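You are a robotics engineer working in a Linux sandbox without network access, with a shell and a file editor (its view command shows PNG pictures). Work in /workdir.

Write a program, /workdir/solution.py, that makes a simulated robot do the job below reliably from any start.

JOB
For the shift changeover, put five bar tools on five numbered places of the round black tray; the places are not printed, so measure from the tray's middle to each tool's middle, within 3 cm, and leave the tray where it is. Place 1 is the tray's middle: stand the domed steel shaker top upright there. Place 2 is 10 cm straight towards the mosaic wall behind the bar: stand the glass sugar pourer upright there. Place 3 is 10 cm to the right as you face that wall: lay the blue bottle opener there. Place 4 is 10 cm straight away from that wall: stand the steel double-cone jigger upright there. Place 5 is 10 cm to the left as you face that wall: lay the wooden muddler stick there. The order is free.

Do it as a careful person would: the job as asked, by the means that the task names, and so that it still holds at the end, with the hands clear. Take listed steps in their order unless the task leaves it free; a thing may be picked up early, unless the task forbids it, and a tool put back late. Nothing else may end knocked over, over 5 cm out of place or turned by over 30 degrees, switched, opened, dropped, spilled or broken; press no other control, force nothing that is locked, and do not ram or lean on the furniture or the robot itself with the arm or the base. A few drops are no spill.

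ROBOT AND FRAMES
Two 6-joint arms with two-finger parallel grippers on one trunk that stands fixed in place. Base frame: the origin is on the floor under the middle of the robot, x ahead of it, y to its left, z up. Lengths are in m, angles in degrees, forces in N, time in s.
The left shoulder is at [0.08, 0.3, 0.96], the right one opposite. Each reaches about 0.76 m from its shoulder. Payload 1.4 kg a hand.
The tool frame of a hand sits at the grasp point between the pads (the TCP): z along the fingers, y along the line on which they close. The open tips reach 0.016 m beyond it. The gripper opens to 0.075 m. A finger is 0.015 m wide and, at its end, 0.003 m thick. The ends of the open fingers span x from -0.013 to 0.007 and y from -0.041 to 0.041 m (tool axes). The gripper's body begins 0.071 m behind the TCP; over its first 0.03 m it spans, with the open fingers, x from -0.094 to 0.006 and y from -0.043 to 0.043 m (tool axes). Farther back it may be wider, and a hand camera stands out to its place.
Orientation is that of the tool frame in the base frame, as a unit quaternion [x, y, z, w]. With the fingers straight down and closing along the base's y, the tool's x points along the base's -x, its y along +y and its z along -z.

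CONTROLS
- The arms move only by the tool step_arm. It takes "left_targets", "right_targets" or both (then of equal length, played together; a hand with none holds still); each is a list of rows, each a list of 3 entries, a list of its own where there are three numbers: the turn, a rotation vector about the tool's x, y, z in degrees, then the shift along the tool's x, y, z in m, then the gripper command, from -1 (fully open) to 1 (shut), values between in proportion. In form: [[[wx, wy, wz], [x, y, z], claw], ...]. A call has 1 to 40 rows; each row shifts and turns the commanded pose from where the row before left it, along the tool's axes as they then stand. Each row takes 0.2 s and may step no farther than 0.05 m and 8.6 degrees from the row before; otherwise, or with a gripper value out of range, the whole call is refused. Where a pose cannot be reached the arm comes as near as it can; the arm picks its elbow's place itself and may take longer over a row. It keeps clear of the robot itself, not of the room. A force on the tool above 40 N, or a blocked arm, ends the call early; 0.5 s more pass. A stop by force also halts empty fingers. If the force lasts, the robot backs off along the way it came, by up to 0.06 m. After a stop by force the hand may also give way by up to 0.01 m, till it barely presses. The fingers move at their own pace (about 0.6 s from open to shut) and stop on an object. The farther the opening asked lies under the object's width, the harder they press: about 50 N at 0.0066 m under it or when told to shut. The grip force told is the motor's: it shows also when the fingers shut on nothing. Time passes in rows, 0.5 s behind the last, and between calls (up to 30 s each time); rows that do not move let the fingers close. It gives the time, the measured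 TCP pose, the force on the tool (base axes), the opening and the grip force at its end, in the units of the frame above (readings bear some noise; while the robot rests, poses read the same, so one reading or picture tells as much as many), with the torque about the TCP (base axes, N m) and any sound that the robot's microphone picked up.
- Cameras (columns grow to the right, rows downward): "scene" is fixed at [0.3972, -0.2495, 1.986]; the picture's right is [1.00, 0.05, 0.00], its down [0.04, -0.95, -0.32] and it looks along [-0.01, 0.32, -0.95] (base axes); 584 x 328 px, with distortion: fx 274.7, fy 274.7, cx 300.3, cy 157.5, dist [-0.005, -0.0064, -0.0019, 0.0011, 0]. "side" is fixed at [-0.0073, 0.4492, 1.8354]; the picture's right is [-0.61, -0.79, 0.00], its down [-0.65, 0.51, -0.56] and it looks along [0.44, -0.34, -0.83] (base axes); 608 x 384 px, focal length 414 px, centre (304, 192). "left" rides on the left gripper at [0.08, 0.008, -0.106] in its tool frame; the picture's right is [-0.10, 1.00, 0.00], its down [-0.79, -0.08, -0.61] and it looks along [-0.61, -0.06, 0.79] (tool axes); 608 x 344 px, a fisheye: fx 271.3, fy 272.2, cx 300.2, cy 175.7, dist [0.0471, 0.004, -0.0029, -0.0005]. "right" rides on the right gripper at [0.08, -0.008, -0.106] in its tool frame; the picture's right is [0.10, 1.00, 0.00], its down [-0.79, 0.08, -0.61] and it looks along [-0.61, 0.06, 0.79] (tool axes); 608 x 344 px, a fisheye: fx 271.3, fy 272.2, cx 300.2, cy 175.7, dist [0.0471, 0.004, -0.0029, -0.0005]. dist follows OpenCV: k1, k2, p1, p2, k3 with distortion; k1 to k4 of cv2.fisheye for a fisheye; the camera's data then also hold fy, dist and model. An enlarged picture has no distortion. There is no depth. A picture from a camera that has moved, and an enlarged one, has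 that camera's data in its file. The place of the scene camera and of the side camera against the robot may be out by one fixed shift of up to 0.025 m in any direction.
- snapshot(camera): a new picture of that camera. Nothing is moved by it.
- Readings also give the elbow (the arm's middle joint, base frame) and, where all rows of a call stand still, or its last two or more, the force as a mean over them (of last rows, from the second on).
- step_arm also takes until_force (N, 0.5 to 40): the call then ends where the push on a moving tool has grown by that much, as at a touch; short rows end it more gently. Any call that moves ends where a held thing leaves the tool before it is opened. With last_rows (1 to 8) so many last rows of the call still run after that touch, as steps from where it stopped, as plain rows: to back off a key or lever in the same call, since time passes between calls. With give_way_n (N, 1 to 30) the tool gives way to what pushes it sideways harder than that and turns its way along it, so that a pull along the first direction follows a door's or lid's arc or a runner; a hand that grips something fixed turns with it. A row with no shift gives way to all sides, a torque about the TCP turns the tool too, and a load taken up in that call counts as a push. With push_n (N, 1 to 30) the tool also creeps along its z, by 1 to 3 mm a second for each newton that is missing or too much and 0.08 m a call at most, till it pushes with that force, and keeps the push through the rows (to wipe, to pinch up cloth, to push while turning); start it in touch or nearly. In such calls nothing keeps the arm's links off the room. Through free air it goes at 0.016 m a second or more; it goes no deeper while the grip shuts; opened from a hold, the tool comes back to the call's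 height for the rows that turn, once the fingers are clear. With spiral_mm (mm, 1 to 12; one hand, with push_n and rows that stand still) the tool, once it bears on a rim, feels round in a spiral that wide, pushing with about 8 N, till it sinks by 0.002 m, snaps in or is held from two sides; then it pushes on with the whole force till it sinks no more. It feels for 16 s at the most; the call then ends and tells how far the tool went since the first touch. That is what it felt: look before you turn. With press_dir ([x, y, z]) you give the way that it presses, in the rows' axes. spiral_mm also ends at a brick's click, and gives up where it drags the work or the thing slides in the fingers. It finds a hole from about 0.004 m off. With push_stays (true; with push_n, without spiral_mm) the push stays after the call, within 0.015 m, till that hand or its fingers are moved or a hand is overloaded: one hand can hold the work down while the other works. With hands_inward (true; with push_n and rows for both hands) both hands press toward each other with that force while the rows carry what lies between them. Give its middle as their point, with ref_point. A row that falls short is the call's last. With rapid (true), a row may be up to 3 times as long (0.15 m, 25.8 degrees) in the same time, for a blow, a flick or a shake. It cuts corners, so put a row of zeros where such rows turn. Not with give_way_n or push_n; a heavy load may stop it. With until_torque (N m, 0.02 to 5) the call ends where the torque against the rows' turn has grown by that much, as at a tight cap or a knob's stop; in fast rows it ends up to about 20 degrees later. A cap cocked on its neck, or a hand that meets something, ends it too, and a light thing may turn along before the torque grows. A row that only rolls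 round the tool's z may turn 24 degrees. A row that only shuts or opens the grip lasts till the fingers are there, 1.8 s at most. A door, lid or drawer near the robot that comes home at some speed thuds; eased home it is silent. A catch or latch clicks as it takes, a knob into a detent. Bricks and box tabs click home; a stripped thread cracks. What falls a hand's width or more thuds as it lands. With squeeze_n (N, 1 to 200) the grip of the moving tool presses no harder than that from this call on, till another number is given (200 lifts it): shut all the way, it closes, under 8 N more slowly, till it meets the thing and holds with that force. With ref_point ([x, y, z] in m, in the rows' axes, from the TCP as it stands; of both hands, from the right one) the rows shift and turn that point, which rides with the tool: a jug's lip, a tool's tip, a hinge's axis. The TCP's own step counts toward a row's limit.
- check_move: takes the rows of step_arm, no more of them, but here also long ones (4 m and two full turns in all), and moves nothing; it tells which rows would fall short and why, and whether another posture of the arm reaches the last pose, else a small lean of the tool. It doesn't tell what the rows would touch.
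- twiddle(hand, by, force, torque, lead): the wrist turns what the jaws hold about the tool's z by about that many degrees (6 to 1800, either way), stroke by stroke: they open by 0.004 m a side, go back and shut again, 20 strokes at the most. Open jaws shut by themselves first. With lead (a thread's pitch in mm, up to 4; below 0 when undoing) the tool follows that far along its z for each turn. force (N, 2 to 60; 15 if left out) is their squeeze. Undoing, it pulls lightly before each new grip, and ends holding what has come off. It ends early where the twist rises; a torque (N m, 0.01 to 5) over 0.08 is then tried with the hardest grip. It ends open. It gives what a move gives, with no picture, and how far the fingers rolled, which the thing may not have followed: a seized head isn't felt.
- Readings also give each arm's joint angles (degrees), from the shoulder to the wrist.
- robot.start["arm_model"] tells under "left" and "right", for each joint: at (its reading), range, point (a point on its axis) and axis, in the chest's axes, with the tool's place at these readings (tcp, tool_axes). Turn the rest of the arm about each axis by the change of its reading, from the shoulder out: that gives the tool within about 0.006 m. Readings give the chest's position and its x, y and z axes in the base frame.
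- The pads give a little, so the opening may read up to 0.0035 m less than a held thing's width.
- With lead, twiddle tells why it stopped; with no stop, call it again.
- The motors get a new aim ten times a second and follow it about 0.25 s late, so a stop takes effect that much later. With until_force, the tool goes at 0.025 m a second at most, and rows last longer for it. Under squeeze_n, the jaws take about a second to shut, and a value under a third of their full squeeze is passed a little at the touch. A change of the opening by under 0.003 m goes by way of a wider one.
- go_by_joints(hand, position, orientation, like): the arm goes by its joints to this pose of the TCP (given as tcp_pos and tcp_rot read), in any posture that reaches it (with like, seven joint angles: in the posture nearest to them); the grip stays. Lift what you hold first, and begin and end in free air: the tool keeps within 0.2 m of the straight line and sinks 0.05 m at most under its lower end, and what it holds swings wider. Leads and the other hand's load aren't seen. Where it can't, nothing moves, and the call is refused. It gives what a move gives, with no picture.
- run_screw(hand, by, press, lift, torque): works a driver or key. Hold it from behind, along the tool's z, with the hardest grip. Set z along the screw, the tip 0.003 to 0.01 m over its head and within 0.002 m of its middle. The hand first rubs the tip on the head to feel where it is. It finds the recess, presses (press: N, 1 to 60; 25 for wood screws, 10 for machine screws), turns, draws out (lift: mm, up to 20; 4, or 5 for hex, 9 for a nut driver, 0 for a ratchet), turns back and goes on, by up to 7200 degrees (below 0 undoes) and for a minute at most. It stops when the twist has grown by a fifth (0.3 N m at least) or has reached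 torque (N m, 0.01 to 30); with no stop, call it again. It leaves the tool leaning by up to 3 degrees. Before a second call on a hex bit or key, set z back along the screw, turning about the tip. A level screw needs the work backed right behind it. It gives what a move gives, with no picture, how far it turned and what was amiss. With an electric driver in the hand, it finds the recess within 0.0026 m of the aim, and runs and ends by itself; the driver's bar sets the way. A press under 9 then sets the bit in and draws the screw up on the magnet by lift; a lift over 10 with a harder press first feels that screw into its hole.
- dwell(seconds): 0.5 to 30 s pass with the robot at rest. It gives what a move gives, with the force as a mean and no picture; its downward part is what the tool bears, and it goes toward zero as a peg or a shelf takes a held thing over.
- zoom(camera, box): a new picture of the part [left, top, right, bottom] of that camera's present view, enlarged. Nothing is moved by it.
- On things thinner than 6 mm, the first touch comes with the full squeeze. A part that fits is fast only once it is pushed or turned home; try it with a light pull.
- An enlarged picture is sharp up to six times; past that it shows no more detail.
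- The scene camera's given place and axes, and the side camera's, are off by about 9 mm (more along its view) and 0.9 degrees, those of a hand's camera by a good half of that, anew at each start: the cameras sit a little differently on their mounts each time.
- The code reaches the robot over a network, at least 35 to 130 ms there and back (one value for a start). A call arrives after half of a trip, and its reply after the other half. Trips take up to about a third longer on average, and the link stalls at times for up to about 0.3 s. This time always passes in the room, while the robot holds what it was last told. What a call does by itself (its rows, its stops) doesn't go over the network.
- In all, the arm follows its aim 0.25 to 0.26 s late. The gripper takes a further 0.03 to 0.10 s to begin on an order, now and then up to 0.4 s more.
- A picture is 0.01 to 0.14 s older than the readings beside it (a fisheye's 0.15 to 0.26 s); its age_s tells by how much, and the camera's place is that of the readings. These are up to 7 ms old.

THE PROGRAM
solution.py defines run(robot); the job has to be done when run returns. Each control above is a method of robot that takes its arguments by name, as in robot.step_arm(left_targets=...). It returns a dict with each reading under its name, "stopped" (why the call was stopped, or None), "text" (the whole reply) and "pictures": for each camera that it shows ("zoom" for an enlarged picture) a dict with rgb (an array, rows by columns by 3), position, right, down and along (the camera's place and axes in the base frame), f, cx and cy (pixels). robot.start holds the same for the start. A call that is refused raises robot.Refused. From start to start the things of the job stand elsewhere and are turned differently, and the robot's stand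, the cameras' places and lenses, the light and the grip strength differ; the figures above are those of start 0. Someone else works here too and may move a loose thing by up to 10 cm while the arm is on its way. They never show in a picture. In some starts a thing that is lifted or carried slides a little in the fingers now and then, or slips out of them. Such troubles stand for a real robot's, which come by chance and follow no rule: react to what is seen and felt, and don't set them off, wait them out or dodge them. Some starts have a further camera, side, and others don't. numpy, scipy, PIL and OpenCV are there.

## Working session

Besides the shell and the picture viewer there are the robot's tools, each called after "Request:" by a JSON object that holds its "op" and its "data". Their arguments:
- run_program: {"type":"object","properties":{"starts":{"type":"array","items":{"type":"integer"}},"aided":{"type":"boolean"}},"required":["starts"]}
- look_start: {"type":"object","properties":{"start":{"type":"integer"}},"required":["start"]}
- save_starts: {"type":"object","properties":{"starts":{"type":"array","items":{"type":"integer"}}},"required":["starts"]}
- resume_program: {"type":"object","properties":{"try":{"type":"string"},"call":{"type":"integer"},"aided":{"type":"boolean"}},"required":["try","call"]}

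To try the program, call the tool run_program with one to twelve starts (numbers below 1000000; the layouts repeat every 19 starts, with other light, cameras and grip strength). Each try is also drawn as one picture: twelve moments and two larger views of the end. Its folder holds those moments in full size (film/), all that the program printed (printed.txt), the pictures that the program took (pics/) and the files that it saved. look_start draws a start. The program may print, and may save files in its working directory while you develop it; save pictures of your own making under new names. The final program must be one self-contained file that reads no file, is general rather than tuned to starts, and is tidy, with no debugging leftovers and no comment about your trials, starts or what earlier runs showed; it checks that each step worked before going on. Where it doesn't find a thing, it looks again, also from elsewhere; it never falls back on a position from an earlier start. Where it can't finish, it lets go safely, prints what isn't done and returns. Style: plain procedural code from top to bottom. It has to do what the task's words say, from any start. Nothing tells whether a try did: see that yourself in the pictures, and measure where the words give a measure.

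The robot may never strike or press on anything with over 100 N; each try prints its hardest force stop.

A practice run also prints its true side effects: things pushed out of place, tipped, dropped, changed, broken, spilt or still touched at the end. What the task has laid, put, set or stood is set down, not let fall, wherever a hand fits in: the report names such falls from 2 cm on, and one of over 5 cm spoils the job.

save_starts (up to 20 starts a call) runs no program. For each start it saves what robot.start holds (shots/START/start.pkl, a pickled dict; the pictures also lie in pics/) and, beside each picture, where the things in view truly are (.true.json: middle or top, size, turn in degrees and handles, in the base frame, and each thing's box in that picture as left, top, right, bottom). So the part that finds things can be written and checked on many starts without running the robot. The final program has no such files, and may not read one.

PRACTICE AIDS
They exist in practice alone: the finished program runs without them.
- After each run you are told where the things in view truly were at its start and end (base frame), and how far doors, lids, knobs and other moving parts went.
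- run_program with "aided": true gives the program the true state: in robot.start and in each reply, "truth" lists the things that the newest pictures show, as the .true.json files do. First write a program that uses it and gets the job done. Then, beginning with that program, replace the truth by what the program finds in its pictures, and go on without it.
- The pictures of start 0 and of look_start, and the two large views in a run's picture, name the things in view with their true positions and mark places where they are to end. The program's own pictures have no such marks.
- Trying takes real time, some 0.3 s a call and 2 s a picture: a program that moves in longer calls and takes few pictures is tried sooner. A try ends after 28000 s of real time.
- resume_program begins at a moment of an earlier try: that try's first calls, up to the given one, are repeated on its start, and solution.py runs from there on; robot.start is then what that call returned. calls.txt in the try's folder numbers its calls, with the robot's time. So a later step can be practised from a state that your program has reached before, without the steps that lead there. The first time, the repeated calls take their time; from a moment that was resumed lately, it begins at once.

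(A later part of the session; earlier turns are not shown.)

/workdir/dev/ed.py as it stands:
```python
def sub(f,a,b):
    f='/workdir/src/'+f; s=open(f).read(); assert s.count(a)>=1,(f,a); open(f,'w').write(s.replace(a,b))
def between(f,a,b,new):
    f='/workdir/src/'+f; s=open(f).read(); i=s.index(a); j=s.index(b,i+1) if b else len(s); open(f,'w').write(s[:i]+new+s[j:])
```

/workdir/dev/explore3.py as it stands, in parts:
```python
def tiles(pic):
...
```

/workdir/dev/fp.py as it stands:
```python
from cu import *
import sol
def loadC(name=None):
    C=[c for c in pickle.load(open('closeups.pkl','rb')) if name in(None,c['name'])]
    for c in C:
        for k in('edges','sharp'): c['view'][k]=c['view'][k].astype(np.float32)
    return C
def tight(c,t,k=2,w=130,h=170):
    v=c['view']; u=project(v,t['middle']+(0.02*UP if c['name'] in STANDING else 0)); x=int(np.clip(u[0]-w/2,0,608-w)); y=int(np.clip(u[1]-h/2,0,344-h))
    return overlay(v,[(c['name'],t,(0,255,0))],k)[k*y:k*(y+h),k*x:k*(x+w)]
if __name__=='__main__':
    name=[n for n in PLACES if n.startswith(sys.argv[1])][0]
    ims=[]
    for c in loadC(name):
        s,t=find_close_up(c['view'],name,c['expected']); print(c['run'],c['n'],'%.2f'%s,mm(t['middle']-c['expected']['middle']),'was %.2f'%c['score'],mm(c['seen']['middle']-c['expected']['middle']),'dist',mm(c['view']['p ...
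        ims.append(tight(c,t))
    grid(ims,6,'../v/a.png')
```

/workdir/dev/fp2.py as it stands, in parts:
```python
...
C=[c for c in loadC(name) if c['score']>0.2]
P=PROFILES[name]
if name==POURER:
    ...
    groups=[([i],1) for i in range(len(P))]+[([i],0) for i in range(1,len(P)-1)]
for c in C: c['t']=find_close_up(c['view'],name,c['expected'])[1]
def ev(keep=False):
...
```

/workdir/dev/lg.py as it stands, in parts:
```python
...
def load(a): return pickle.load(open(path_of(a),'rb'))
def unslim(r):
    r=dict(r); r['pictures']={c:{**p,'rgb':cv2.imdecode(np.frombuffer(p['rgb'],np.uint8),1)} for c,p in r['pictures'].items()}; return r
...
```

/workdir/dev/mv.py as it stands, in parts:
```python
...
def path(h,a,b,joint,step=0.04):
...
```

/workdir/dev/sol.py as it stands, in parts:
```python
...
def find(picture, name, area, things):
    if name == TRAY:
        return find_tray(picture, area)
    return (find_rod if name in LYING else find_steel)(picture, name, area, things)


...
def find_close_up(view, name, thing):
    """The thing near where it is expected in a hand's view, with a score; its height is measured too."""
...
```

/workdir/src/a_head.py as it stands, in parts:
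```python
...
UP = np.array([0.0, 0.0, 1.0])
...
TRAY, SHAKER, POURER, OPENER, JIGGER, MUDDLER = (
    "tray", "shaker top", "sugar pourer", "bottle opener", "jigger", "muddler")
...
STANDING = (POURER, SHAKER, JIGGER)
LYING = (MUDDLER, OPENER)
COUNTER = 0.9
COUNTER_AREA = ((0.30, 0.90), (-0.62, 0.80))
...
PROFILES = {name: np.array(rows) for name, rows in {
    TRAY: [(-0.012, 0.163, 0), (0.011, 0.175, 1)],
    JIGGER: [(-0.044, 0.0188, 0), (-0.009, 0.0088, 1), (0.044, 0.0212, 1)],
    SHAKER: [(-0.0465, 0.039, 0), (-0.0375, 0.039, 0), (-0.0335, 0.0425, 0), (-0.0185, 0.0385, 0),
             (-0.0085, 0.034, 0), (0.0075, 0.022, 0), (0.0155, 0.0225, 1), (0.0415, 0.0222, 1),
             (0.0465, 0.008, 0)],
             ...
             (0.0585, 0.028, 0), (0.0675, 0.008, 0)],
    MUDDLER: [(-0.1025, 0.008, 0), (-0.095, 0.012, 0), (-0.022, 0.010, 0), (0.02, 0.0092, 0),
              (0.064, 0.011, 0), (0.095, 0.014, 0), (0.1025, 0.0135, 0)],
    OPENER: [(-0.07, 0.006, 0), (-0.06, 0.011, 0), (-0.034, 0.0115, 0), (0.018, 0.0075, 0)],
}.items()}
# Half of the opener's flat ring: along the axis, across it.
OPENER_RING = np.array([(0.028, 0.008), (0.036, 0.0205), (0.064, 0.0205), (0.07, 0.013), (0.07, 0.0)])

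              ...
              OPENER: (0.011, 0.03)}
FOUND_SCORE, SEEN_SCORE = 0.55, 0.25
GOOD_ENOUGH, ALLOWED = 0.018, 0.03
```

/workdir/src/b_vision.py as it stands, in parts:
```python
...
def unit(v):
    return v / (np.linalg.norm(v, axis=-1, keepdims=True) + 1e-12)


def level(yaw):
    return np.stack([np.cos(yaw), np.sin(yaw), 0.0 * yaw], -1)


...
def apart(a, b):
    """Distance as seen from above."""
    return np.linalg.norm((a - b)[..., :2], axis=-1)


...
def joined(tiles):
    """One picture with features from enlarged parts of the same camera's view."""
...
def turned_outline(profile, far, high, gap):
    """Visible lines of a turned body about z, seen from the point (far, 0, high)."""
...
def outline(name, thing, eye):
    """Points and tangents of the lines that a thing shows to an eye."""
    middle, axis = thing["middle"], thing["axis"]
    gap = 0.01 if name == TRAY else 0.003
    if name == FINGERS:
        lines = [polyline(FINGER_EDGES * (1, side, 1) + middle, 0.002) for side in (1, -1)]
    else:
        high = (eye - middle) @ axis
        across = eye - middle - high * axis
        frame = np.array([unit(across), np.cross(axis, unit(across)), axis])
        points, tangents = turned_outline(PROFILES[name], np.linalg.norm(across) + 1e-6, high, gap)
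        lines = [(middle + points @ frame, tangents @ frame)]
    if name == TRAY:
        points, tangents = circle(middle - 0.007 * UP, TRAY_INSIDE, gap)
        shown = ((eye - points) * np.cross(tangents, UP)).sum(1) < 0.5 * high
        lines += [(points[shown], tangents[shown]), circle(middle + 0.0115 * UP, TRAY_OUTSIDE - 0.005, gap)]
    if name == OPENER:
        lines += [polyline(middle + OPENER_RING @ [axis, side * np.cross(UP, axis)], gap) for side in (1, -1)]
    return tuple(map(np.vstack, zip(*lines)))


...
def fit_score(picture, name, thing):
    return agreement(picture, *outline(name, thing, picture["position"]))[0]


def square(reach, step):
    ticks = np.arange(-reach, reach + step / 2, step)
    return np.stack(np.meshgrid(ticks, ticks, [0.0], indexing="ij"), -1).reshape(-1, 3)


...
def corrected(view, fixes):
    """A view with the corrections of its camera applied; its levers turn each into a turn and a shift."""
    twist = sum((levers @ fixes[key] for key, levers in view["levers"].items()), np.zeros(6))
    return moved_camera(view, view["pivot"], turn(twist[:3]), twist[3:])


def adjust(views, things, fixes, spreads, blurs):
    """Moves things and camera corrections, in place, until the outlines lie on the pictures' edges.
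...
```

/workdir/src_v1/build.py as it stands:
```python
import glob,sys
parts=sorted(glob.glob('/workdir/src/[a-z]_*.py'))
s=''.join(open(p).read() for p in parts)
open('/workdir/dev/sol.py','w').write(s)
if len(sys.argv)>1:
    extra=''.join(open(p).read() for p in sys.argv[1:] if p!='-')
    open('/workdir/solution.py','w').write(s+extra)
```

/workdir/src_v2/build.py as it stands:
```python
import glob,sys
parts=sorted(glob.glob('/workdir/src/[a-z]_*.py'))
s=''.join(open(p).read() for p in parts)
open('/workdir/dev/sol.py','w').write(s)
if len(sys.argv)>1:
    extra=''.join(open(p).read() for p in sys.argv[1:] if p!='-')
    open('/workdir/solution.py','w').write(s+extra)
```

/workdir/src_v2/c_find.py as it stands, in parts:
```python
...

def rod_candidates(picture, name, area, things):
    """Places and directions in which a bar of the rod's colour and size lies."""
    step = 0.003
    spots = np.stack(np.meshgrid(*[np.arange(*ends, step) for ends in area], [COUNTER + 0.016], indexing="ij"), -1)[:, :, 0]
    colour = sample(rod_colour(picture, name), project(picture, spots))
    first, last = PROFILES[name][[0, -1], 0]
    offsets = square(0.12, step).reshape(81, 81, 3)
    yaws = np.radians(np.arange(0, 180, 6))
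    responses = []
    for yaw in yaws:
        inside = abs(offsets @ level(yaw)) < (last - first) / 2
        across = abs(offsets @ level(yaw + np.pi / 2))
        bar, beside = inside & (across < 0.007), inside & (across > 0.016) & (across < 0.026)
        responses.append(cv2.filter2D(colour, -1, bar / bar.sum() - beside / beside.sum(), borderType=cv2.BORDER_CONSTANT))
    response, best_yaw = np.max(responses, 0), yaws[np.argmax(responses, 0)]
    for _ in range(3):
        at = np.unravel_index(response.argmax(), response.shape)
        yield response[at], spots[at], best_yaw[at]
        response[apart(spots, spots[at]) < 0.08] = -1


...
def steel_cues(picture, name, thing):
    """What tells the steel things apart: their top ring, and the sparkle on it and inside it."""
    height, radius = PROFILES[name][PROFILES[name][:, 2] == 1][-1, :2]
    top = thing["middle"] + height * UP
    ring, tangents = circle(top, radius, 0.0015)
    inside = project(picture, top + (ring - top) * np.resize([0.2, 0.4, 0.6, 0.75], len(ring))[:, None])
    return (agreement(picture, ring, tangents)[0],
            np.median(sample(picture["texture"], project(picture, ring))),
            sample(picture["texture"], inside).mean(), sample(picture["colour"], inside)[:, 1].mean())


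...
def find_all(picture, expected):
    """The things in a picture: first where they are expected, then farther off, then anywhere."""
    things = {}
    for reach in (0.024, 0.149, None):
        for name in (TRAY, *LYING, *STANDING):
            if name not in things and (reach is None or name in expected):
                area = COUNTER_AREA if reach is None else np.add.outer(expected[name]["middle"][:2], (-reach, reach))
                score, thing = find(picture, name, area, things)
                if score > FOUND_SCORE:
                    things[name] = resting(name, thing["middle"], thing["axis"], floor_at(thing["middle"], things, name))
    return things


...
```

View /workdir/v/a.png

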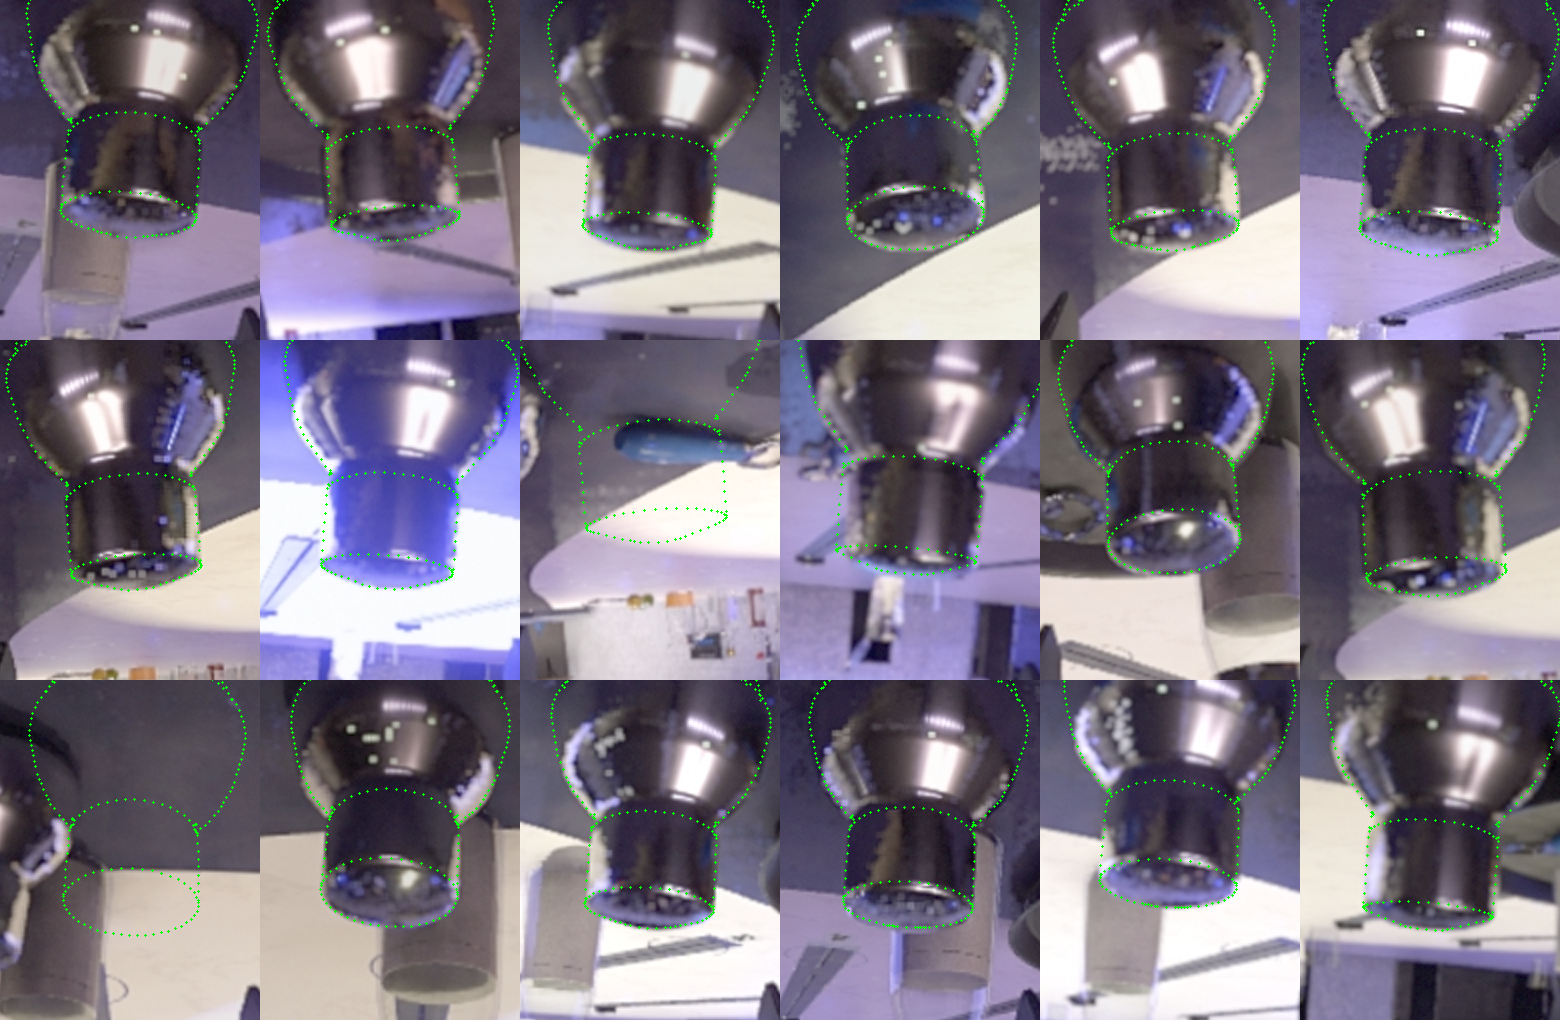

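```bash
cd /workdir/dev; cat > /tmp/e.py <<'E'
import sys; sys.path.insert(0,'/workdir/dev')
from ed import *
between('a_head.py','    SHAKER: [(-0.0465','    MUDDLER: [(-0.1025','''    SHAKER: [(-0.0465, 0.037, 0), (-0.0385, 0.039, 0), (-0.0315, 0.042, 0), (-0.0185, 0.039, 0),
             (-0.0095, 0.036, 0), (0.0065, 0.025, 0), (0.0115, 0.0215, 1), (0.043, 0.0222, 1),
             (0.0465, 0.009, 0)],
    POURER: [(-0.0675, 0.034, 0), (0.033, 0.034, 0), (0.048, 0.028, 0), (0.06, 0.027, 0), (0.0675, 0.009, 0)],
''')
sub('a_head.py','''# Half of the opener's flat ring''','''# The pourer's glass hardly shows: what is seen of it is the sugar and, above a gap, the cap.
OUTLINES = {**PROFILES, POURER: np.array([(-0.0675, 0.0277, 0), (0.0189, 0.0277, 1), (0.019, 0.0, 0), (0.0484, 0.0, 0),
                                          (0.0485, 0.0267, 1), (0.06, 0.026, 0), (0.0675, 0.009, 0)])}
# Half of the opener's flat ring''')
sub('b_vision.py','turned_outline(PROFILES[name]','turned_outline(OUTLINES[name]')
sub('c_find.py','''PROFILES[name][PROFILES[name][:, 2] == 1][-1, :2]''','''OUTLINES[name][OUTLINES[name][:, 1] > 0.015][-1, :2]''')
sub('c_find.py','''    spots = np.stack(np.meshgrid(*[np.arange(*ends, step) for ends in area], [COUNTER + 0.016], indexing="ij"), -1)[:, :, 0]
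''','''    ticks = [np.arange(low - 40 * step, high + 40 * step, step) for low, high in area]
    spots = np.stack(np.meshgrid(*ticks, [COUNTER + 0.016], indexing="ij"), -1)[:, :, 0]
''')
sub('c_find.py','''    offsets = square(0.12, step).reshape(81, 81, 3)''','''    offsets = square(40 * step, step).reshape(81, 81, 3)''')
sub('c_find.py','''        responses.append(cv2.filter2D(colour, -1, bar / bar.sum() - beside / beside.sum(), borderType=cv2.BORDER_CONSTANT))
    response, best_yaw = np.max(responses, 0), yaws[np.argmax(responses, 0)]
    for _ in range(3):
        at = np.unravel_index(response.argmax(), response.shape)
        yield response[at], spots[at], best_yaw[at]
        response[apart(spots, spots[at]) < 0.08] = -1
''','''        responses.append(cv2.filter2D(colour, -1, bar / bar.sum() - beside / beside.sum())[40:-40, 40:-40])
    response, best_yaw, spots = np.max(responses, 0), yaws[np.argmax(responses, 0)], spots[40:-40, 40:-40]
    for _ in range(3):
        at = np.unravel_index(response.argmax(), response.shape)
        yield response[at], spots[at], best_yaw[at]
        response[apart(spots, spots[at]) < 0.08] = -1
''')
sub('c_find.py','def rod_candidates(picture, name, area, things):','def rod_candidates(picture, name, area):')
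sub('c_find.py','rod_candidates(picture, name, area, things)','rod_candidates(picture, name, area)')
sub('c_find.py','for reach in (0.024, 0.149, None):','for reach in (0.024, 0.149, None):')
E
python /tmp/e.py; cd ../src; python build.py; cd ../dev; python fp.py sugar; python fp.py shaker | cut -d' ' -f1-6
python - <<'E'
from lg import *
L=load('018_start13')
e=[e for e in L if e[0]=='call' and e[1]=='step_arm'][5]; print(e[3].keys(), e[3]['pictures'].keys()); print(e[3].get('truth'))
e=[e for e in L if e[0]=='call' and e[1]=='zoom'][5]; print(e[3].keys()); print(e[3].get('truth'))
E
```

```text
017_start11 73 0.58 [-6 6 1] was 0.38 [2 8 5] dist [-163 -39 -1]
017_start2 142 0.50 [-3 4 2] was 0.49 [16 9 4] dist [-184 -47 48]
017_start4 73 0.53 [0 3 4] was 0.41 [5 -1 5] dist [-146 97 39]
017_start5 57 0.55 [-2 2 -3] was 0.46 [7 2 0] dist [-176 -12 35]
017_start6 80 0.67 [-3 3 -1] was 0.41 [3 6 0] dist [-171 -45 62]
017_start7 30 0.63 [-4 2 1] was 0.42 [2 6 3] dist [-143 -89 2]
018_start12 56 0.53 [-1 7 0] was 0.43 [-1 7 1] dist [-175 -45 27]
018_start13 44 0.45 [0 5 4] was 0.29 [0 6 3] dist [-179 -15 -5]
018_start15 74 0.58 [-3 -6 9] was 0.30 [5 -19 -3] dist [-105 152 54]
018_start15 93 0.58 [-5 -3 8] was 0.38 [-1 -5 9] dist [-103 149 54]
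018_start16 141 0.68 [-2 2 1] was 0.48 [7 1 0] dist [-180 21 88]
018_start18 120 0.53 [-4 8 0] was 0.53 [17 18 3] dist [-170 -80 43]
018_start19 130 0.54 [8 6 1] was 0.30 [-2 -2 4] dist [-198 -48 63]
018_start20 103 0.50 [-3 4 1] was 0.43 [17 14 3] dist [-159 -73 46]
018_start20 151 0.67 [-1 -1 1] was 0.48 [7 -4 -1] dist [-163 75 119]
018_start8 80 0.70 [3 7 0] was 0.48 [4 9 1] dist [-137 -127 20]
017_start11 51 0.47 [-4 4 0]
017_start11 94 0.43 [4 -4 -1]
017_start2 98 0.47 [-1 3 -1]
017_start4 94 0.51 [-1 1 1]
017_start5 105 0.48 [-6 -5 4]
017_start6 103 0.47 [1 2 -3]
017_start7 116 0.46 [3 -5 5]
018_start12 104 0.44 [1 3 0]
018_start13 32 0.11 [6 8 4]
018_start13 69 0.46 [-2 4 0]
018_start13 139 0.51 [-3 -2 1]
018_start15 114 0.45 [4 -10 4]
018_start16 106 0.08 [0 6 -4]
018_start16 118 0.54 [-5 0 0]
018_start18 76 0.49 [-1 4 -1]
018_start19 82 0.46 [-5 1 0]
018_start20 80 0.51 [-1 4 -3]
018_start8 103 0.45 [3 4 0]
dict_keys(['stopped', 'text', 't', 'left_tcp_pos', 'left_tcp_rot', 'left_contact_force', 'left_ft_torque', 'left_gripper_width', 'left_finger_force', 'left_joint angles', 'left_elbow', 'right_tcp_pos', 'right_tcp_rot', 'right_contact_force', 'right_ft_torque', 'right_gripper_width', 'right_finger_force', 'right_joint angles', 'right_elbow', "left joints allow a turn about the tool's z of", 'chest position', 'chest axes', 'truth', 'pictures']) dict_keys([])
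[{'name': 'shaker top', 'centre': [0.52, -0.182, 0.946], 'size': [0.086, 0.084, 0.093], 'yaw': -13.0, 'tilt': 0, 'foot_top_z': [0.9, 0.993], 'handles': [[0.52, -0.182, 0.977]]}, {'name': 'round tray', 'centre': [0.572, 0.115, 0.912], 'size': [0.35, 0.35, 0.024], 'yaw': -90.0, 'tilt': 0, 'foot_top_z': [0.9, 0.924]}, {'name': 'sugar pourer', 'centre': [0.664, -0.169, 0.967], 'size': [0.068, 0.068, 0.135], 'yaw': 114.0, 'tilt': 0, 'foot_top_z': [0.9, 1.035]}, {'name': 'bottle opener', 'centre': [0.637, -0.271, 0.912], 'size': [0.14, 0.041, 0.023], 'yaw': 0.0, 'tilt': 0, 'foot_top_z': [0.9, 0.923], 'handles': [[0.606, -0.271, 0.911]]}, {'name': 'jigger', 'centre': [0.667, 0.443, 0.944], 'size': [0.044, 0.042, 0.088], 'yaw': 152.0, 'tilt': 0, 'foot_top_z': [0.9, 0.988]}, {'name': 'muddler', 'centre': [0.651, 0.372, 0.914], 'size': [0.205, 0.028, 0.028], 'yaw': 0.0, 'tilt': 0, 'foot_top_z': [0.9, 0.928], 'handles': [[0.61, 0.372, 0.912]]}]
dict_keys(['stopped', 'text', '3.11 times; it has an f, cx and cy of its own', 'truth', 'pictures'])
[{'name': 'shaker top', 'centre': [0.52, -0.182, 0.946], 'size': [0.086, 0.084, 0.093], 'yaw': -13.0, 'tilt': 0, 'foot_top_z': [0.9, 0.993], 'handles': [[0.52, -0.182, 0.977]]}, {'name': 'round tray', 'centre': [0.572, 0.115, 0.912], 'size': [0.35, 0.35, 0.024], 'yaw': -90.0, 'tilt': 0, 'foot_top_z': [0.9, 0.924]}, {'name': 'sugar pourer', 'centre': [0.664, -0.169, 0.967], 'size': [0.068, 0.068, 0.135], 'yaw': 114.0, 'tilt': 0, 'foot_top_z': [0.9, 1.035]}, {'name': 'bottle opener', 'centre': [0.637, -0.271, 0.912], 'size': [0.14, 0.041, 0.023], 'yaw': 0.0, 'tilt': 0, 'foot_top_z': [0.9, 0.923], 'handles': [[0.606, -0.271, 0.911]]}, {'name': 'jigger', 'centre': [0.667, 0.443, 0.944], 'size': [0.044, 0.042, 0.088], 'yaw': 152.0, 'tilt': 0, 'foot_top_z':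 [0.9, 0.988]}, {'name': 'muddler', 'centre': [0.651, 0.372, 0.914], 'size': [0.205, 0.028, 0.028], 'yaw': 0.0, 'tilt': 0, 'foot_top_z': [0.9, 0.928], 'handles': [[0.61, 0.372, 0.912]]}]
```

```bash
cd /workdir/dev; cat > fa.py <<'E'
from fp import *
rng=np.random.default_rng(int(sys.argv[1]))
C=[c for c in loadC() if c['score']>.2][int(sys.argv[1])::2]
for c in C:
    n=c['name']; s0,t0=find_close_up(c['view'],n,c['expected']); out=[]
    for k in range(6):
        d=rng.uniform(.015,.1)*level(np.array(rng.uniform(0,6.283)))
        s,t=find_close_up(c['view'],n,{**t0,'middle':t0['middle']*(1,1,0)+c['expected']['middle']*UP+d})
        out.append((n,s0,s,np.linalg.norm(d),np.linalg.norm(t['middle']-t0['middle'])))
    for o in out: print(*o,sep='|')
E
(python fa.py 0 > o0 &); python fa.py 1 > o1; sleep 10; python - <<'E'
import numpy as np
R=[l.strip().split('|') for f in('o0','o1') for l in open('/workdir/dev/'+f)]
for n in sorted({r[0] for r in R}):
    A=np.array([[float(x) for x in r[1:]] for r in R if r[0]==n]); bad=A[:,3]>.008
    print(n,'true min %.2f'%A[:,0].min(),np.sort(np.unique(A[:,0]))[:4].round(2),'wrong fits',bad.sum(),'of',len(A),'top:',[(round(a[1],2),int(a[3]*1000)) for a in A[bad][np.argsort(-A[bad][:,1])[:12]].tolist()])
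E
```

```text
Traceback (most recent call last):
  File "<stdin>", line 4, in <module>
ValueError: setting an array element with a sequence. The requested array has an inhomogeneous shape after 1 dimensions. The detected shape was (92,) + inhomogeneous part.
```

```bash
cd /workdir/dev; sleep 20; pgrep -f fa.py; cat > fa2.py <<'E'
import numpy as np
R=[l.strip().split('|') for f in('o0','o1') for l in open('/workdir/dev/'+f)]; R=[r for r in R if len(r)==5]
for n in sorted({r[0] for r in R}):
    A=np.array([[float(x) for x in r[1:]] for r in R if r[0]==n]); bad=A[:,3]>.008
    print(n,'true min %.2f'%A[:,0].min(),np.sort(np.unique(A[:,0]))[:4].round(2),'wrong fits',bad.sum(),'of',len(A),'top:',[(round(a[1],2),int(a[3]*1000)) for a in A[bad][np.argsort(-A[bad][:,1])[:14]].tolist()])
E
python fa2.py
```

```text
bottle opener true min 0.39 [0.39 0.46 0.49 0.55] wrong fits 80 of 96 top: [(0.6, 11), (0.58, 31), (0.52, 9), (0.51, 18), (0.5, 11), (0.47, 14), (0.46, 27), (0.46, 24), (0.44, 25), (0.4, 24), (0.4, 24), (0.38, 45), (0.33, 21), (0.29, 36)]
jigger true min 0.41 [0.41 0.57 0.59 0.59] wrong fits 64 of 84 top: [(0.68, 8), (0.65, 12), (0.62, 10), (0.61, 10), (0.61, 10), (0.59, 13), (0.51, 21), (0.5, 9), (0.5, 15), (0.41, 39), (0.38, 33), (0.37, 18), (0.36, 11), (0.36, 86)]
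muddler true min 0.72 [0.72 0.73 0.79 0.79] wrong fits 76 of 84 top: [(0.9, 10), (0.9, 27), (0.9, 23), (0.9, 18), (0.89, 34), (0.89, 13), (0.88, 15), (0.87, 22), (0.87, 11), (0.87, 20), (0.86, 13), (0.85, 9), (0.81, 18), (0.78, 9)]
shaker top true min 0.43 [0.43 0.44 0.45 0.45] wrong fits 80 of 96 top: [(0.42, 24), (0.41, 18), (0.41, 21), (0.4, 9), (0.38, 53), (0.38, 26), (0.37, 24), (0.37, 55), (0.37, 33), (0.37, 9), (0.31, 16), (0.3, 108), (0.29, 11), (0.28, 77)]
sugar pourer true min 0.45 [0.45 0.5  0.5  0.53] wrong fits 75 of 96 top: [(0.48, 13), (0.47, 8), (0.47, 8), (0.44, 23), (0.43, 72), (0.41, 29), (0.41, 62), (0.39, 9), (0.38, 27), (0.38, 13), (0.37, 63), (0.3, 73), (0.3, 78), (0.3, 48)]
```

```bash
cd /workdir/dev; cat > /tmp/e.py <<'E'
import sys; sys.path.insert(0,'/workdir/dev')
from ed import *
between('c_find.py','def find_close_up','    options = []','''def find_close_up(view, name, thing):
    """The thing in a hand's view, with a score; near where it is expected, its height is measured too."""
    shifts = np.vstack([square(0.1, 0.002)] + [square(0.026, 0.002) + z * UP for z in (-0.008, -0.004, 0.004, 0.008)])
    doubt = 0.06 * np.log1p(((shifts / (0.018, 0.018, 0.009)) ** 2).sum(1)).clip(0, 1.5)
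''')
E
python /tmp/e.py; cd ../src; python build.py; cd ../dev; cat > fa.py <<'E'
from fp import *
import time
rng=np.random.default_rng(int(sys.argv[1]))
C=[c for c in loadC() if c['score']>.2][int(sys.argv[1])::2]
for c in C:
    n=c['name']; s0,t0=find_close_up(c['view'],n,c['expected']); out=[]
    for k in range(4):
        d=rng.uniform(.015,.1)*level(np.array(rng.uniform(0,6.283))); e={**t0,'middle':t0['middle']*(1,1,0)+c['expected']['middle']*UP+d}
        s,t=find_close_up(c['view'],n,e)
        out.append((n,s0,s*(apart(t['middle'],e['middle'])<.025),apart(t0['middle'],c['expected']['middle']),np.linalg.norm(t['middle']-t0['middle'])))
    for o in out: print(*o,sep='|')
E
python fa.py 0 > o0 & python fa.py 1 > o1; wait; python fa2.py; cat o0 o1 | awk -F'|' '$4>0.011{print $1,$2,$4}' | uniq
```

```text
bottle opener true min 0.39 [0.39 0.46 0.49 0.55] wrong fits 36 of 64 top: [(0.31, 36), (0.15, 72), (0.0, 14), (0.0, 12), (0.0, 16), (0.0, 8), (0.0, 111), (0.0, 9), (0.0, 23), (0.0, 16), (0.0, 23), (0.0, 19), (0.0, 9), (0.0, 14)]
jigger true min 0.41 [0.41 0.57 0.59 0.59] wrong fits 2 of 56 top: [(0.0, 8), (0.0, 9)]
muddler true min 0.72 [0.72 0.74 0.79 0.79] wrong fits 16 of 56 top: [(0.94, 17), (0.94, 19), (0.9, 10), (0.9, 19), (0.83, 16), (0.81, 14), (0.74, 17), (0.67, 32), (0.0, 22), (0.0, 10), (0.0, 8), (0.0, 12), (0.0, 10), (0.0, 21)]
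shaker top true min 0.43 [0.43 0.44 0.45 0.45] wrong fits 10 of 64 top: [(0.0, 26), (0.0, 29), (0.0, 10), (0.0, 25), (0.0, 185), (0.0, 185), (0.0, 19), (0.0, 18), (0.0, 17), (0.0, 10)]
sugar pourer true min 0.45 [0.45 0.5  0.5  0.53] wrong fits 17 of 64 top: [(0.46, 8), (0.34, 62), (0.27, 53), (0.25, 82), (0.23, 107), (0.0, 21), (0.0, 8), (0.0, 33), (0.0, 8), (0.0, 9), (0.0, 17), (0.0, 163), (0.0, 20), (0.0, 17)]
bottle opener 0.555786845778006 0.013506379171238179
bottle opener 0.4889679223925062 0.012170970866295296
bottle opener 0.6546587676730115 0.011191366439018734
```

```bash
cd /workdir/dev; python fp.py bottle
```

```text
017_start11 115 0.39 [8 4 -4] was 0.39 [8 4 -4] dist [-233 -11 83]
017_start2 31 0.68 [7 2 -9] was 0.68 [4 2 -5] dist [-198 -21 130]
017_start2 53 0.68 [5 2 -8] was 0.62 [-1 2 -5] dist [-196 9 131]
017_start4 30 0.59 [2 2 -5] was 0.59 [2 2 -5] dist [-212 -8 124]
017_start4 115 0.46 [5 -1 -5] was 0.46 [5 -1 -5] dist [-174 13 133]
017_start5 80 0.65 [2 1 -9] was 0.65 [2 1 -9] dist [-184 -15 116]
017_start6 55 0.66 [5 2 -9] was 0.66 [5 2 -9] dist [-176 -16 130]
017_start7 52 0.62 [9 1 -5] was 0.62 [9 1 -5] dist [-200 -10 100]
018_start12 79 0.65 [11 4 -9] was 0.65 [11 4 -9] dist [-195 -10 120]
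018_start13 92 0.56 [-13 2 0] was 0.56 [-13 2 0] dist [-189 -16 92]
018_start15 30 0.49 [12 3 -8] was 0.49 [12 3 -8] dist [-202 -19 113]
018_start16 32 0.69 [5 0 -5] was 0.69 [5 0 -5] dist [-169 -17 149]
018_start18 31 0.55 [5 5 -5] was 0.55 [5 5 -5] dist [-191 -10 128]
018_start19 33 0.61 [9 2 -9] was 0.60 [6 2 -5] dist [-190 -15 148]
018_start20 126 0.74 [4 4 -9] was 0.74 [4 4 -9] dist [-172 -22 137]
018_start8 32 0.56 [3 3 -4] was 0.56 [3 3 -4] dist [-190 -14 114]
```

View /workdir/v/a.png

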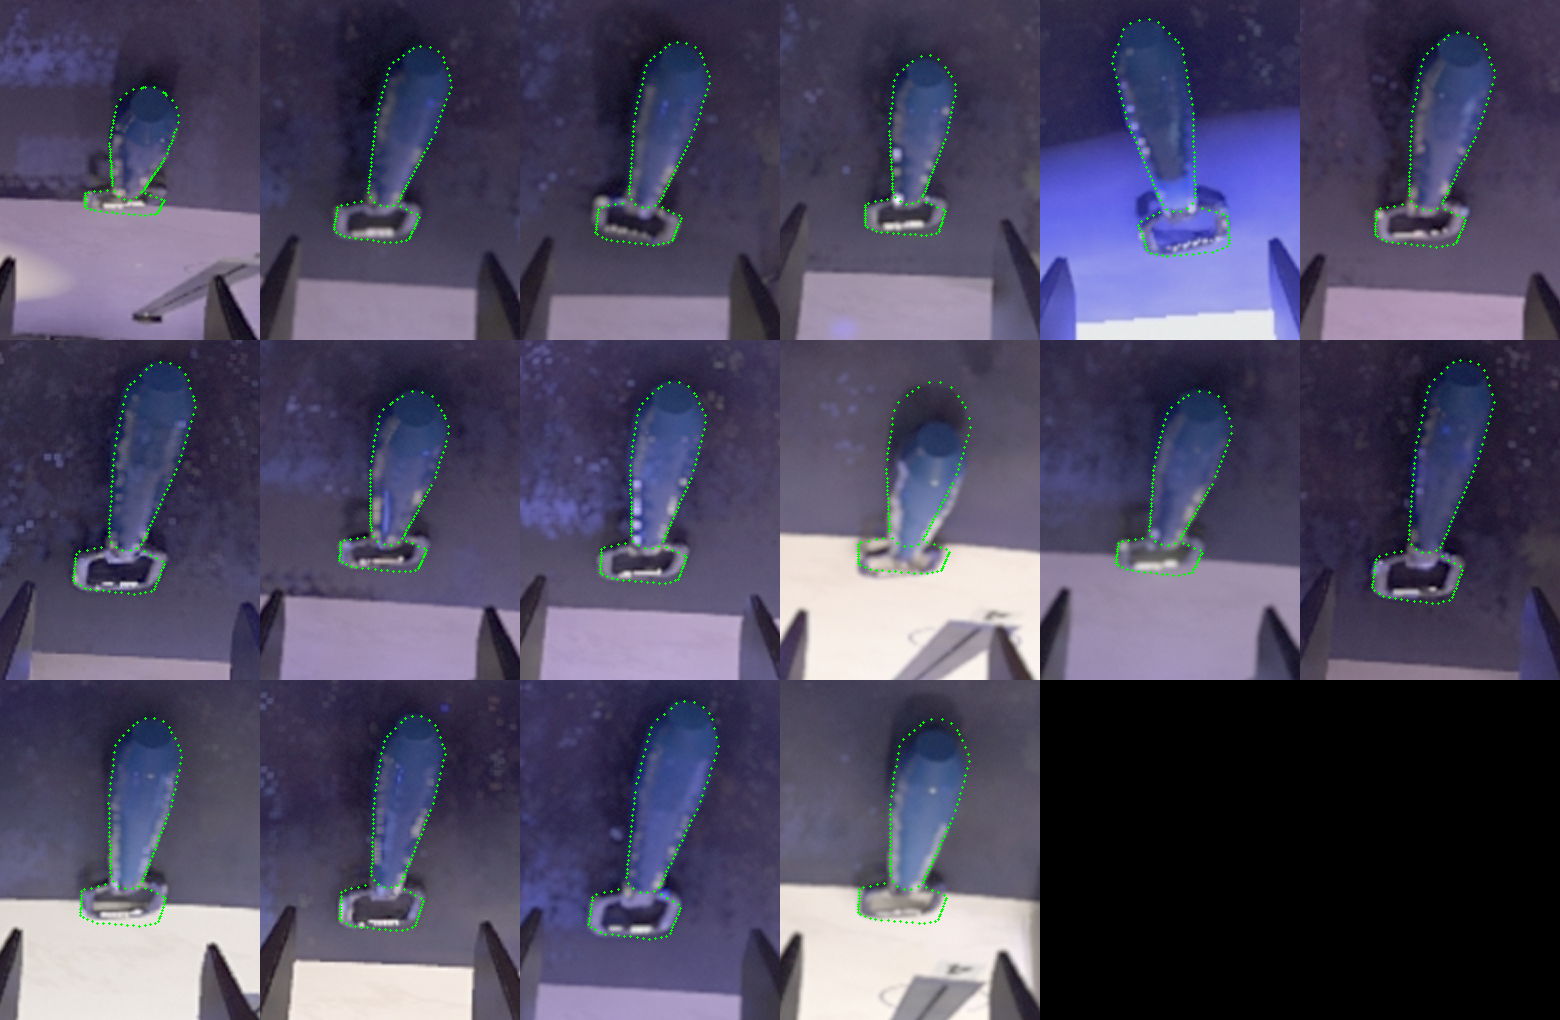

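```bash
cd /workdir/dev; sed -i 's/^P=PROFILES\[name\]/P=OUTLINES[name]/' fp2.py; python - <<'E'
s=open('fp2.py').read()
s=s.replace("for c in C: c['t']=","""if name==OPENER:
    P[:,1]*=.96; OPENER_RING[:,1]*=.97; groups+=[([3],0)]; C=[c for c in C if c['run']!='018_start13']
if name==MUDDLER: P[:,1]*=.98
for c in C: c['t']=""")
open('fp2.py','w').write(s)
E
python fp2.py bottle > o0 & python fp2.py mudd > o1; wait; cat o0 o1; python fp2.py jig
```

```text
[0.5116, 0.5953, 0.0087, 0.0033, -0.0064]
[0.5264, 0.5874, 0.0074, 0.0032, -0.0062]
[0.5362, 0.585, 0.0066, 0.0032, -0.0061]
[0.5327, 0.5859, 0.0069, 0.0031, -0.0069]
[0.5327, 0.5859, 0.0069, 0.0031, -0.0069] [[-0.07, 0.0033, 0.0], [-0.058, 0.0096, 0.0], [-0.034, 0.0115, 0.0], [0.018, 0.0077, 0.0]]
[0.8274, 0.8504, 0.0046, 0.0039, -0.0031]
[0.8557, 0.8565, 0.0008, 0.004, -0.0]
[0.8621, 0.8621, 0.0001, 0.004, 0.0003]
[0.8623, 0.8629, -0.0007, 0.0039, 0.0004]
[0.8628, 0.8633, -0.0007, 0.0039, 0.0004] [[-0.1025, 0.0078, 0.0], [-0.095, 0.0113, 0.0], [-0.022, 0.0088, 0.0], [0.02, 0.009, 0.0], [0.0625, 0.0098, 0.0], [0.095, 0.0137, 0.0], [0.1025, 0.0132, 0.0]]
[0.616, 0.6184, 0.0015, 0.004, 0.0003]
[0.6181, 0.619, 0.0009, 0.0039, 0.0005]
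[0.6183, 0.619, 0.0008, 0.0038, 0.0005]
[0.6209, 0.6209, 0.0002, 0.0036, 0.0007]
[0.6209, 0.6209, 0.0002, 0.0036, 0.0007] [[-0.044, 0.0188, 0.0], [-0.0085, 0.0083, 1.0], [0.044, 0.0212, 1.0]]
```

```bash
cd /workdir/dev; cat > fp3.py <<'E'
from fp import *
C=[c for c in loadC(OPENER) if c['run']!='018_start13']
P=OUTLINES[OPENER]; P0=P.copy(); R0=OPENER_RING.copy()
for c in C: c['t']=find_close_up(c['view'],OPENER,c['expected'])[1]
for pitch in (0,-1.5,-3,-4.5):
  for k in (1,.95):
    P[:,1]=P0[:,1]*k; OPENER_RING[:,1]=R0[:,1]*(k+1)/2
    S=[];D=[]
    for c in C:
        best=(-1,)
        for r in (0,.005,.01):
            t=c['t']; f={OPENER:{'middle':t['middle']-r*unit(t['middle']-c['view']['position']),'axis':unit(t['axis']+np.radians(pitch)*UP)}}
            adjust([c['view']],f,{}, {OPENER:np.array([.01,.01,.01,.05])},(2.5,1.5,1.5))
            best=max(best,(fit_score(c['view'],OPENER,f[OPENER]),(f[OPENER]['middle']-c['expected']['middle']).tolist()))
        S.append(best[0]); D.append(best[1])
    print(pitch,k,'%.3f'%np.mean(S),mm(np.mean(D,0)),mm(np.std(D,0)))
E
python fp3.py
```

```text
0 1 0.605 [8 2 -8] [2 2 2]
0 0.95 0.597 [6 2 -6] [2 2 2]
-1.5 1 0.596 [6 2 -8] [2 2 2]
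-1.5 0.95 0.609 [3 2 -5] [2 1 2]
-3 1 0.570 [4 2 -7] [3 2 2]
-3 0.95 0.579 [2 2 -5] [3 2 2]
-4.5 1 0.554 [2 2 -6] [4 2 2]
-4.5 0.95 0.562 [0 2 -4] [4 2 2]
```

```bash
cd /workdir/dev; cat > /tmp/e.py <<'E'
import sys; sys.path.insert(0,'/workdir/dev')
from ed import *
between('a_head.py','    MUDDLER: [(-0.1025','}.items()}','''    MUDDLER: [(-0.1025, 0.008, 0), (-0.095, 0.0115, 0), (-0.022, 0.009, 0), (0.02, 0.009, 0),
              (0.063, 0.01, 0), (0.095, 0.0138, 0), (0.1025, 0.0132, 0)],
    OPENER: [(-0.07, 0.005, 0), (-0.059, 0.01, 0), (-0.034, 0.011, 0), (0.018, 0.0073, 0)],
''')
sub('a_head.py','(0.036, 0.0205), (0.064, 0.0205)','(0.036, 0.02), (0.064, 0.02)')
sub('a_head.py','FOUND_SCORE, SEEN_SCORE = 0.55, 0.25','FOUND_SCORE, SEEN_SCORE = 0.55, 0.3')
E
python /tmp/e.py; cd ../src; python build.py; cd ../dev
cat > sv.py <<'E'
"""all scene surveys of runs, with truth"""
from ca import *
import os
NM={'round tray':TRAY}
def truth_things(tr):
    T={}
    for t in tr:
        n=NM.get(t['name'],t['name'])
        if n in PROFILES: T[n]={'middle':np.array(t['centre']),'axis':level(np.radians(np.array(t['yaw']))) if n in LYING else UP,'tilt':t['tilt']}
    return T
def surveys(run):
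    L=load(run); tiles=[]; tr={}
    fx=[e for e in L if e[0]=='note' and e[1]=='calibrate'][0][2][2]
    for e in L:
        if e[0]=='call' and e[1]=='zoom': tiles.append(e[3]); tr.update(truth_things(e[3].get('truth',[])))
        elif e[0]=='call' and tiles or e is L[-1] and tiles:
            sc=joined([unslim(t)['pictures']['zoom'] for t in tiles]); sc.update(pivot=sc['position'],levers={'scene':np.eye(6)})
            yield corrected(sc,fx),tr; tiles=[]; tr={}
if __name__=='__main__':
  runs=sorted(os.path.basename(os.path.dirname(f)) for f in glob.glob('/workdir/runs/%s_*/log.pkl'%sys.argv[2]))
  for run in runs[int(sys.argv[1])::2]:
    for i,(sc,T) in enumerate(surveys(run)):
        if i not in(0,3,5): continue
        F={}; out=[]
        for n in (TRAY,*LYING,*STANDING):
            s,t=find(sc,n,COUNTER_AREA,F); F[n]=t
            out.append('%s %.2f %s'%(n[:4],s,mm((t['middle']-T[n]['middle'])[:2]) if n in T else '?'))
        print(run,i,' '.join(out),flush=True)
E
python sv.py 0 '01[78]' > o0 & python sv.py 1 '01[78]' > o1; wait; cat o0 o1
```

```text
Still running in the background as job /tmp/bash_jobs.1000/0433e454e8e6 (pid 4836).
```

```bash
cd /workdir/dev; cat o0 o1
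```

```text
017_start11 0 tray 0.97 [6 -1] mudd 0.94 [3 -1] bott 0.88 [3 -2] suga 0.97 [4 -3] shak 0.85 [4 -2] jigg 0.93 [5 0]
017_start11 3 tray 0.97 [6 -1] mudd 0.97 [5 0] bott 0.88 [3 -2] suga 0.99 [6 0] shak 0.88 [5 0] jigg 0.92 [4 0]
017_start11 5 tray 0.97 [6 -1] mudd 0.96 [5 0] bott 0.83 [2 0] suga 1.01 [6 0] shak 0.85 [6 0] jigg 0.92 [5 0]
017_start4 0 tray 0.93 [2 -1] mudd 0.98 [0 -1] bott 0.83 [6 0] suga 1.00 [5 0] shak 0.81 [4 -1] jigg 0.78 [0 0]
017_start4 3 tray 0.88 [3 -1] mudd 0.95 [2 -1] bott 0.82 [4 -1] suga 0.96 [3 1] shak 0.78 [4 -2] jigg 0.80 [1 0]
017_start4 5 tray 0.88 [3 0] mudd 0.95 [2 -1] bott 0.84 [3 -2] suga 0.94 [2 1] shak 0.99 [3 -1] jigg 0.80 [1 0]
017_start6 0 tray 0.95 [4 1] mudd 0.97 [4 1] bott 0.79 [6 0] suga 0.96 [5 0] shak 0.84 [4 1] jigg 0.93 [5 1]
017_start6 3 tray 0.91 [4 1] mudd 0.97 [4 1] bott 0.78 [5 1] suga 0.97 [5 2] shak 0.83 [4 1] jigg 0.93 [6 0]
017_start6 5 tray 0.92 [5 1] mudd 0.97 [4 1] bott 0.78 [5 1] suga 0.94 [4 2] shak 0.92 [3 2] jigg 1.10 [4 1]
018_start12 0 tray 0.95 [4 -1] mudd 0.97 [4 1] bott 0.80 [0 -2] suga 0.99 [2 -2] shak 0.79 [2 -2] jigg 0.84 [6 0]
018_start12 3 tray 0.89 [5 -1] mudd 0.97 [5 0] bott 0.76 [3 0] suga 1.02 [4 -2] shak 0.79 [2 -2] jigg 0.83 [6 0]
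018_start12 5 tray 0.89 [5 -1] mudd 0.97 [5 0] bott 0.75 [3 -1] suga 0.96 [3 -1] shak 0.92 [3 -2] jigg 0.98 [2 -1]
018_start15 0 tray 0.95 [3 2] mudd 0.95 [2 2] bott 0.81 [5 1] suga 1.00 [4 2] shak 0.89 [5 1] jigg 0.74 [2 2]
018_start15 3 tray 0.95 [3 2] mudd 0.97 [4 2] bott 0.85 [5 3] suga 0.96 [4 2] shak 0.87 [5 1] jigg 0.70 [2 2]
018_start15 5 tray 0.89 [3 1] mudd 0.97 [4 2] bott 0.84 [4 3] suga 0.94 [3 2] shak 0.98 [5 2] jigg 0.70 [2 2]
018_start18 0 tray 0.95 [4 -1] mudd 0.95 [6 0] bott 0.86 [1 -3] suga 1.06 [3 -3] shak 0.89 [1 -3] jigg 0.74 [8 2]
018_start18 3 tray 0.95 [4 -1] mudd 0.95 [5 1] bott 0.81 [3 -1] suga 1.05 [3 -3] shak 0.90 [3 -2] jigg 0.75 [8 2]
018_start18 5 tray 0.95 [4 -1] mudd 0.95 [5 1] bott 0.79 [3 -1] suga 0.93 [3 -3] shak 0.90 [3 -2] jigg 0.89 [3 -1]
018_start20 0 tray 0.93 [6 -1] mudd 0.96 [3 0] bott 0.79 [5 -2] suga 1.03 [7 -1] shak 0.84 [6 -2] jigg 1.07 [4 -1]
018_start20 3 tray 0.93 [6 -1] mudd 0.98 [5 -1] bott 0.80 [5 -2] suga 1.01 [8 -1] shak 0.85 [3 0] jigg 1.10 [4 -1]
018_start20 5 tray 0.93 [6 -1] mudd 0.97 [6 0] bott 0.82 [5 -1] suga 1.09 [4 0] shak 0.87 [4 0] jigg 1.04 [6 -1]
017_start2 0 tray 0.95 [5 -1] mudd 0.98 [3 0] bott 0.79 [5 1] suga 0.96 [3 -3] shak 0.84 [4 -2] jigg 0.91 [3 0]
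017_start2 3 tray 0.95 [5 -1] mudd 0.97 [3 -1] bott 0.83 [4 0] suga 0.96 [3 -3] shak 0.84 [4 -2] jigg 0.91 [3 0]
017_start2 5 tray 0.95 [5 -1] mudd 0.97 [3 -1] bott 0.82 [4 0] suga 0.97 [3 -3] shak 0.81 [3 -1] jigg 0.96 [4 -1]
017_start5 0 tray 0.96 [6 1] mudd 0.96 [3 2] bott 0.79 [7 1] suga 0.93 [5 0] shak 0.83 [6 0] jigg 0.93 [4 3]
017_start5 3 tray 0.94 [6 1] mudd 0.95 [5 1] bott 0.80 [4 1] suga 0.92 [5 0] shak 0.83 [6 0] jigg 0.93 [3 2]
017_start5 5 tray 0.94 [6 1] mudd 0.96 [5 1] bott 0.80 [4 1] suga 0.88 [4 -1] shak 0.81 [4 1] jigg 1.03 [4 0]
017_start7 0 tray 0.98 [3 -1] mudd 0.98 [3 0] bott 0.83 [1 -1] suga 1.04 [4 0] shak 0.88 [2 -1] jigg 0.90 [5 1]
017_start7 3 tray 0.98 [3 -1] mudd 0.98 [3 0] bott 0.83 [2 -1] suga 1.05 [4 -4] shak 0.88 [2 -1] jigg 0.84 [2 -1]
017_start7 5 tray 0.98 [3 0] mudd 0.97 [3 0] bott 0.81 [2 -1] suga 1.05 [4 -4] shak 0.77 [3 -2] jigg 0.83 [2 -1]
018_start13 0 tray 0.91 [5 -1] mudd 0.95 [1 -1] bott 0.77 [7 -2] suga 0.87 [7 1] shak 0.70 [5 -2] jigg 1.05 [1 0]
018_start13 3 tray 0.91 [5 -1] mudd 0.95 [1 -1] bott 0.81 [7 -2] suga 0.97 [3 0] shak 0.87 [3 0] jigg 1.05 [1 0]
018_start13 5 tray 0.91 [5 -1] mudd 0.95 [1 -1] bott 0.84 [4 -1] suga 0.97 [3 0] shak 0.88 [3 0] jigg 1.04 [3 0]
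018_start16 0 tray 0.92 [3 1] mudd 0.96 [3 1] bott 0.81 [4 2] suga 1.00 [5 1] shak 0.84 [3 1] jigg 0.86 [3 2]
018_start16 3 tray 0.93 [4 1] mudd 0.96 [3 0] bott 0.85 [3 0] suga 1.00 [5 1] shak 0.84 [3 1] jigg 1.07 [2 2]
018_start16 5 tray 0.93 [3 1] mudd 0.96 [3 0] bott 0.85 [3 0] suga 1.00 [5 1] shak 0.80 [3 3] jigg 1.07 [3 2]
018_start19 0 tray 0.94 [5 0] mudd 0.97 [2 0] bott 0.79 [4 -1] suga 1.04 [4 1] shak 0.84 [4 -1] jigg 0.90 [2 0]
018_start19 3 tray 0.94 [5 0] mudd 0.97 [3 1] bott 0.85 [5 0] suga 1.06 [4 1] shak 0.92 [3 0] jigg 0.89 [2 0]
018_start19 5 tray 0.92 [5 0] mudd 0.97 [3 1] bott 0.84 [5 0] suga 1.02 [3 0] shak 0.92 [3 0] jigg 1.03 [3 1]
018_start8 0 tray 0.97 [2 -1] mudd 0.96 [3 -2] bott 0.87 [1 -2] suga 0.98 [2 -2] shak 0.86 [2 -1] jigg 1.01 [1 -1]
018_start8 3 tray 0.97 [2 -1] mudd 0.96 [2 0] bott 0.84 [1 -1] suga 1.06 [4 -3] shak 0.88 [2 -1] jigg 1.01 [1 -1]
018_start8 5 tray 0.96 [2 -1] mudd 0.96 [2 0] bott 0.84 [1 -1] suga 1.05 [5 -3] shak 0.85 [4 -1] jigg 1.02 [1 -1]
```

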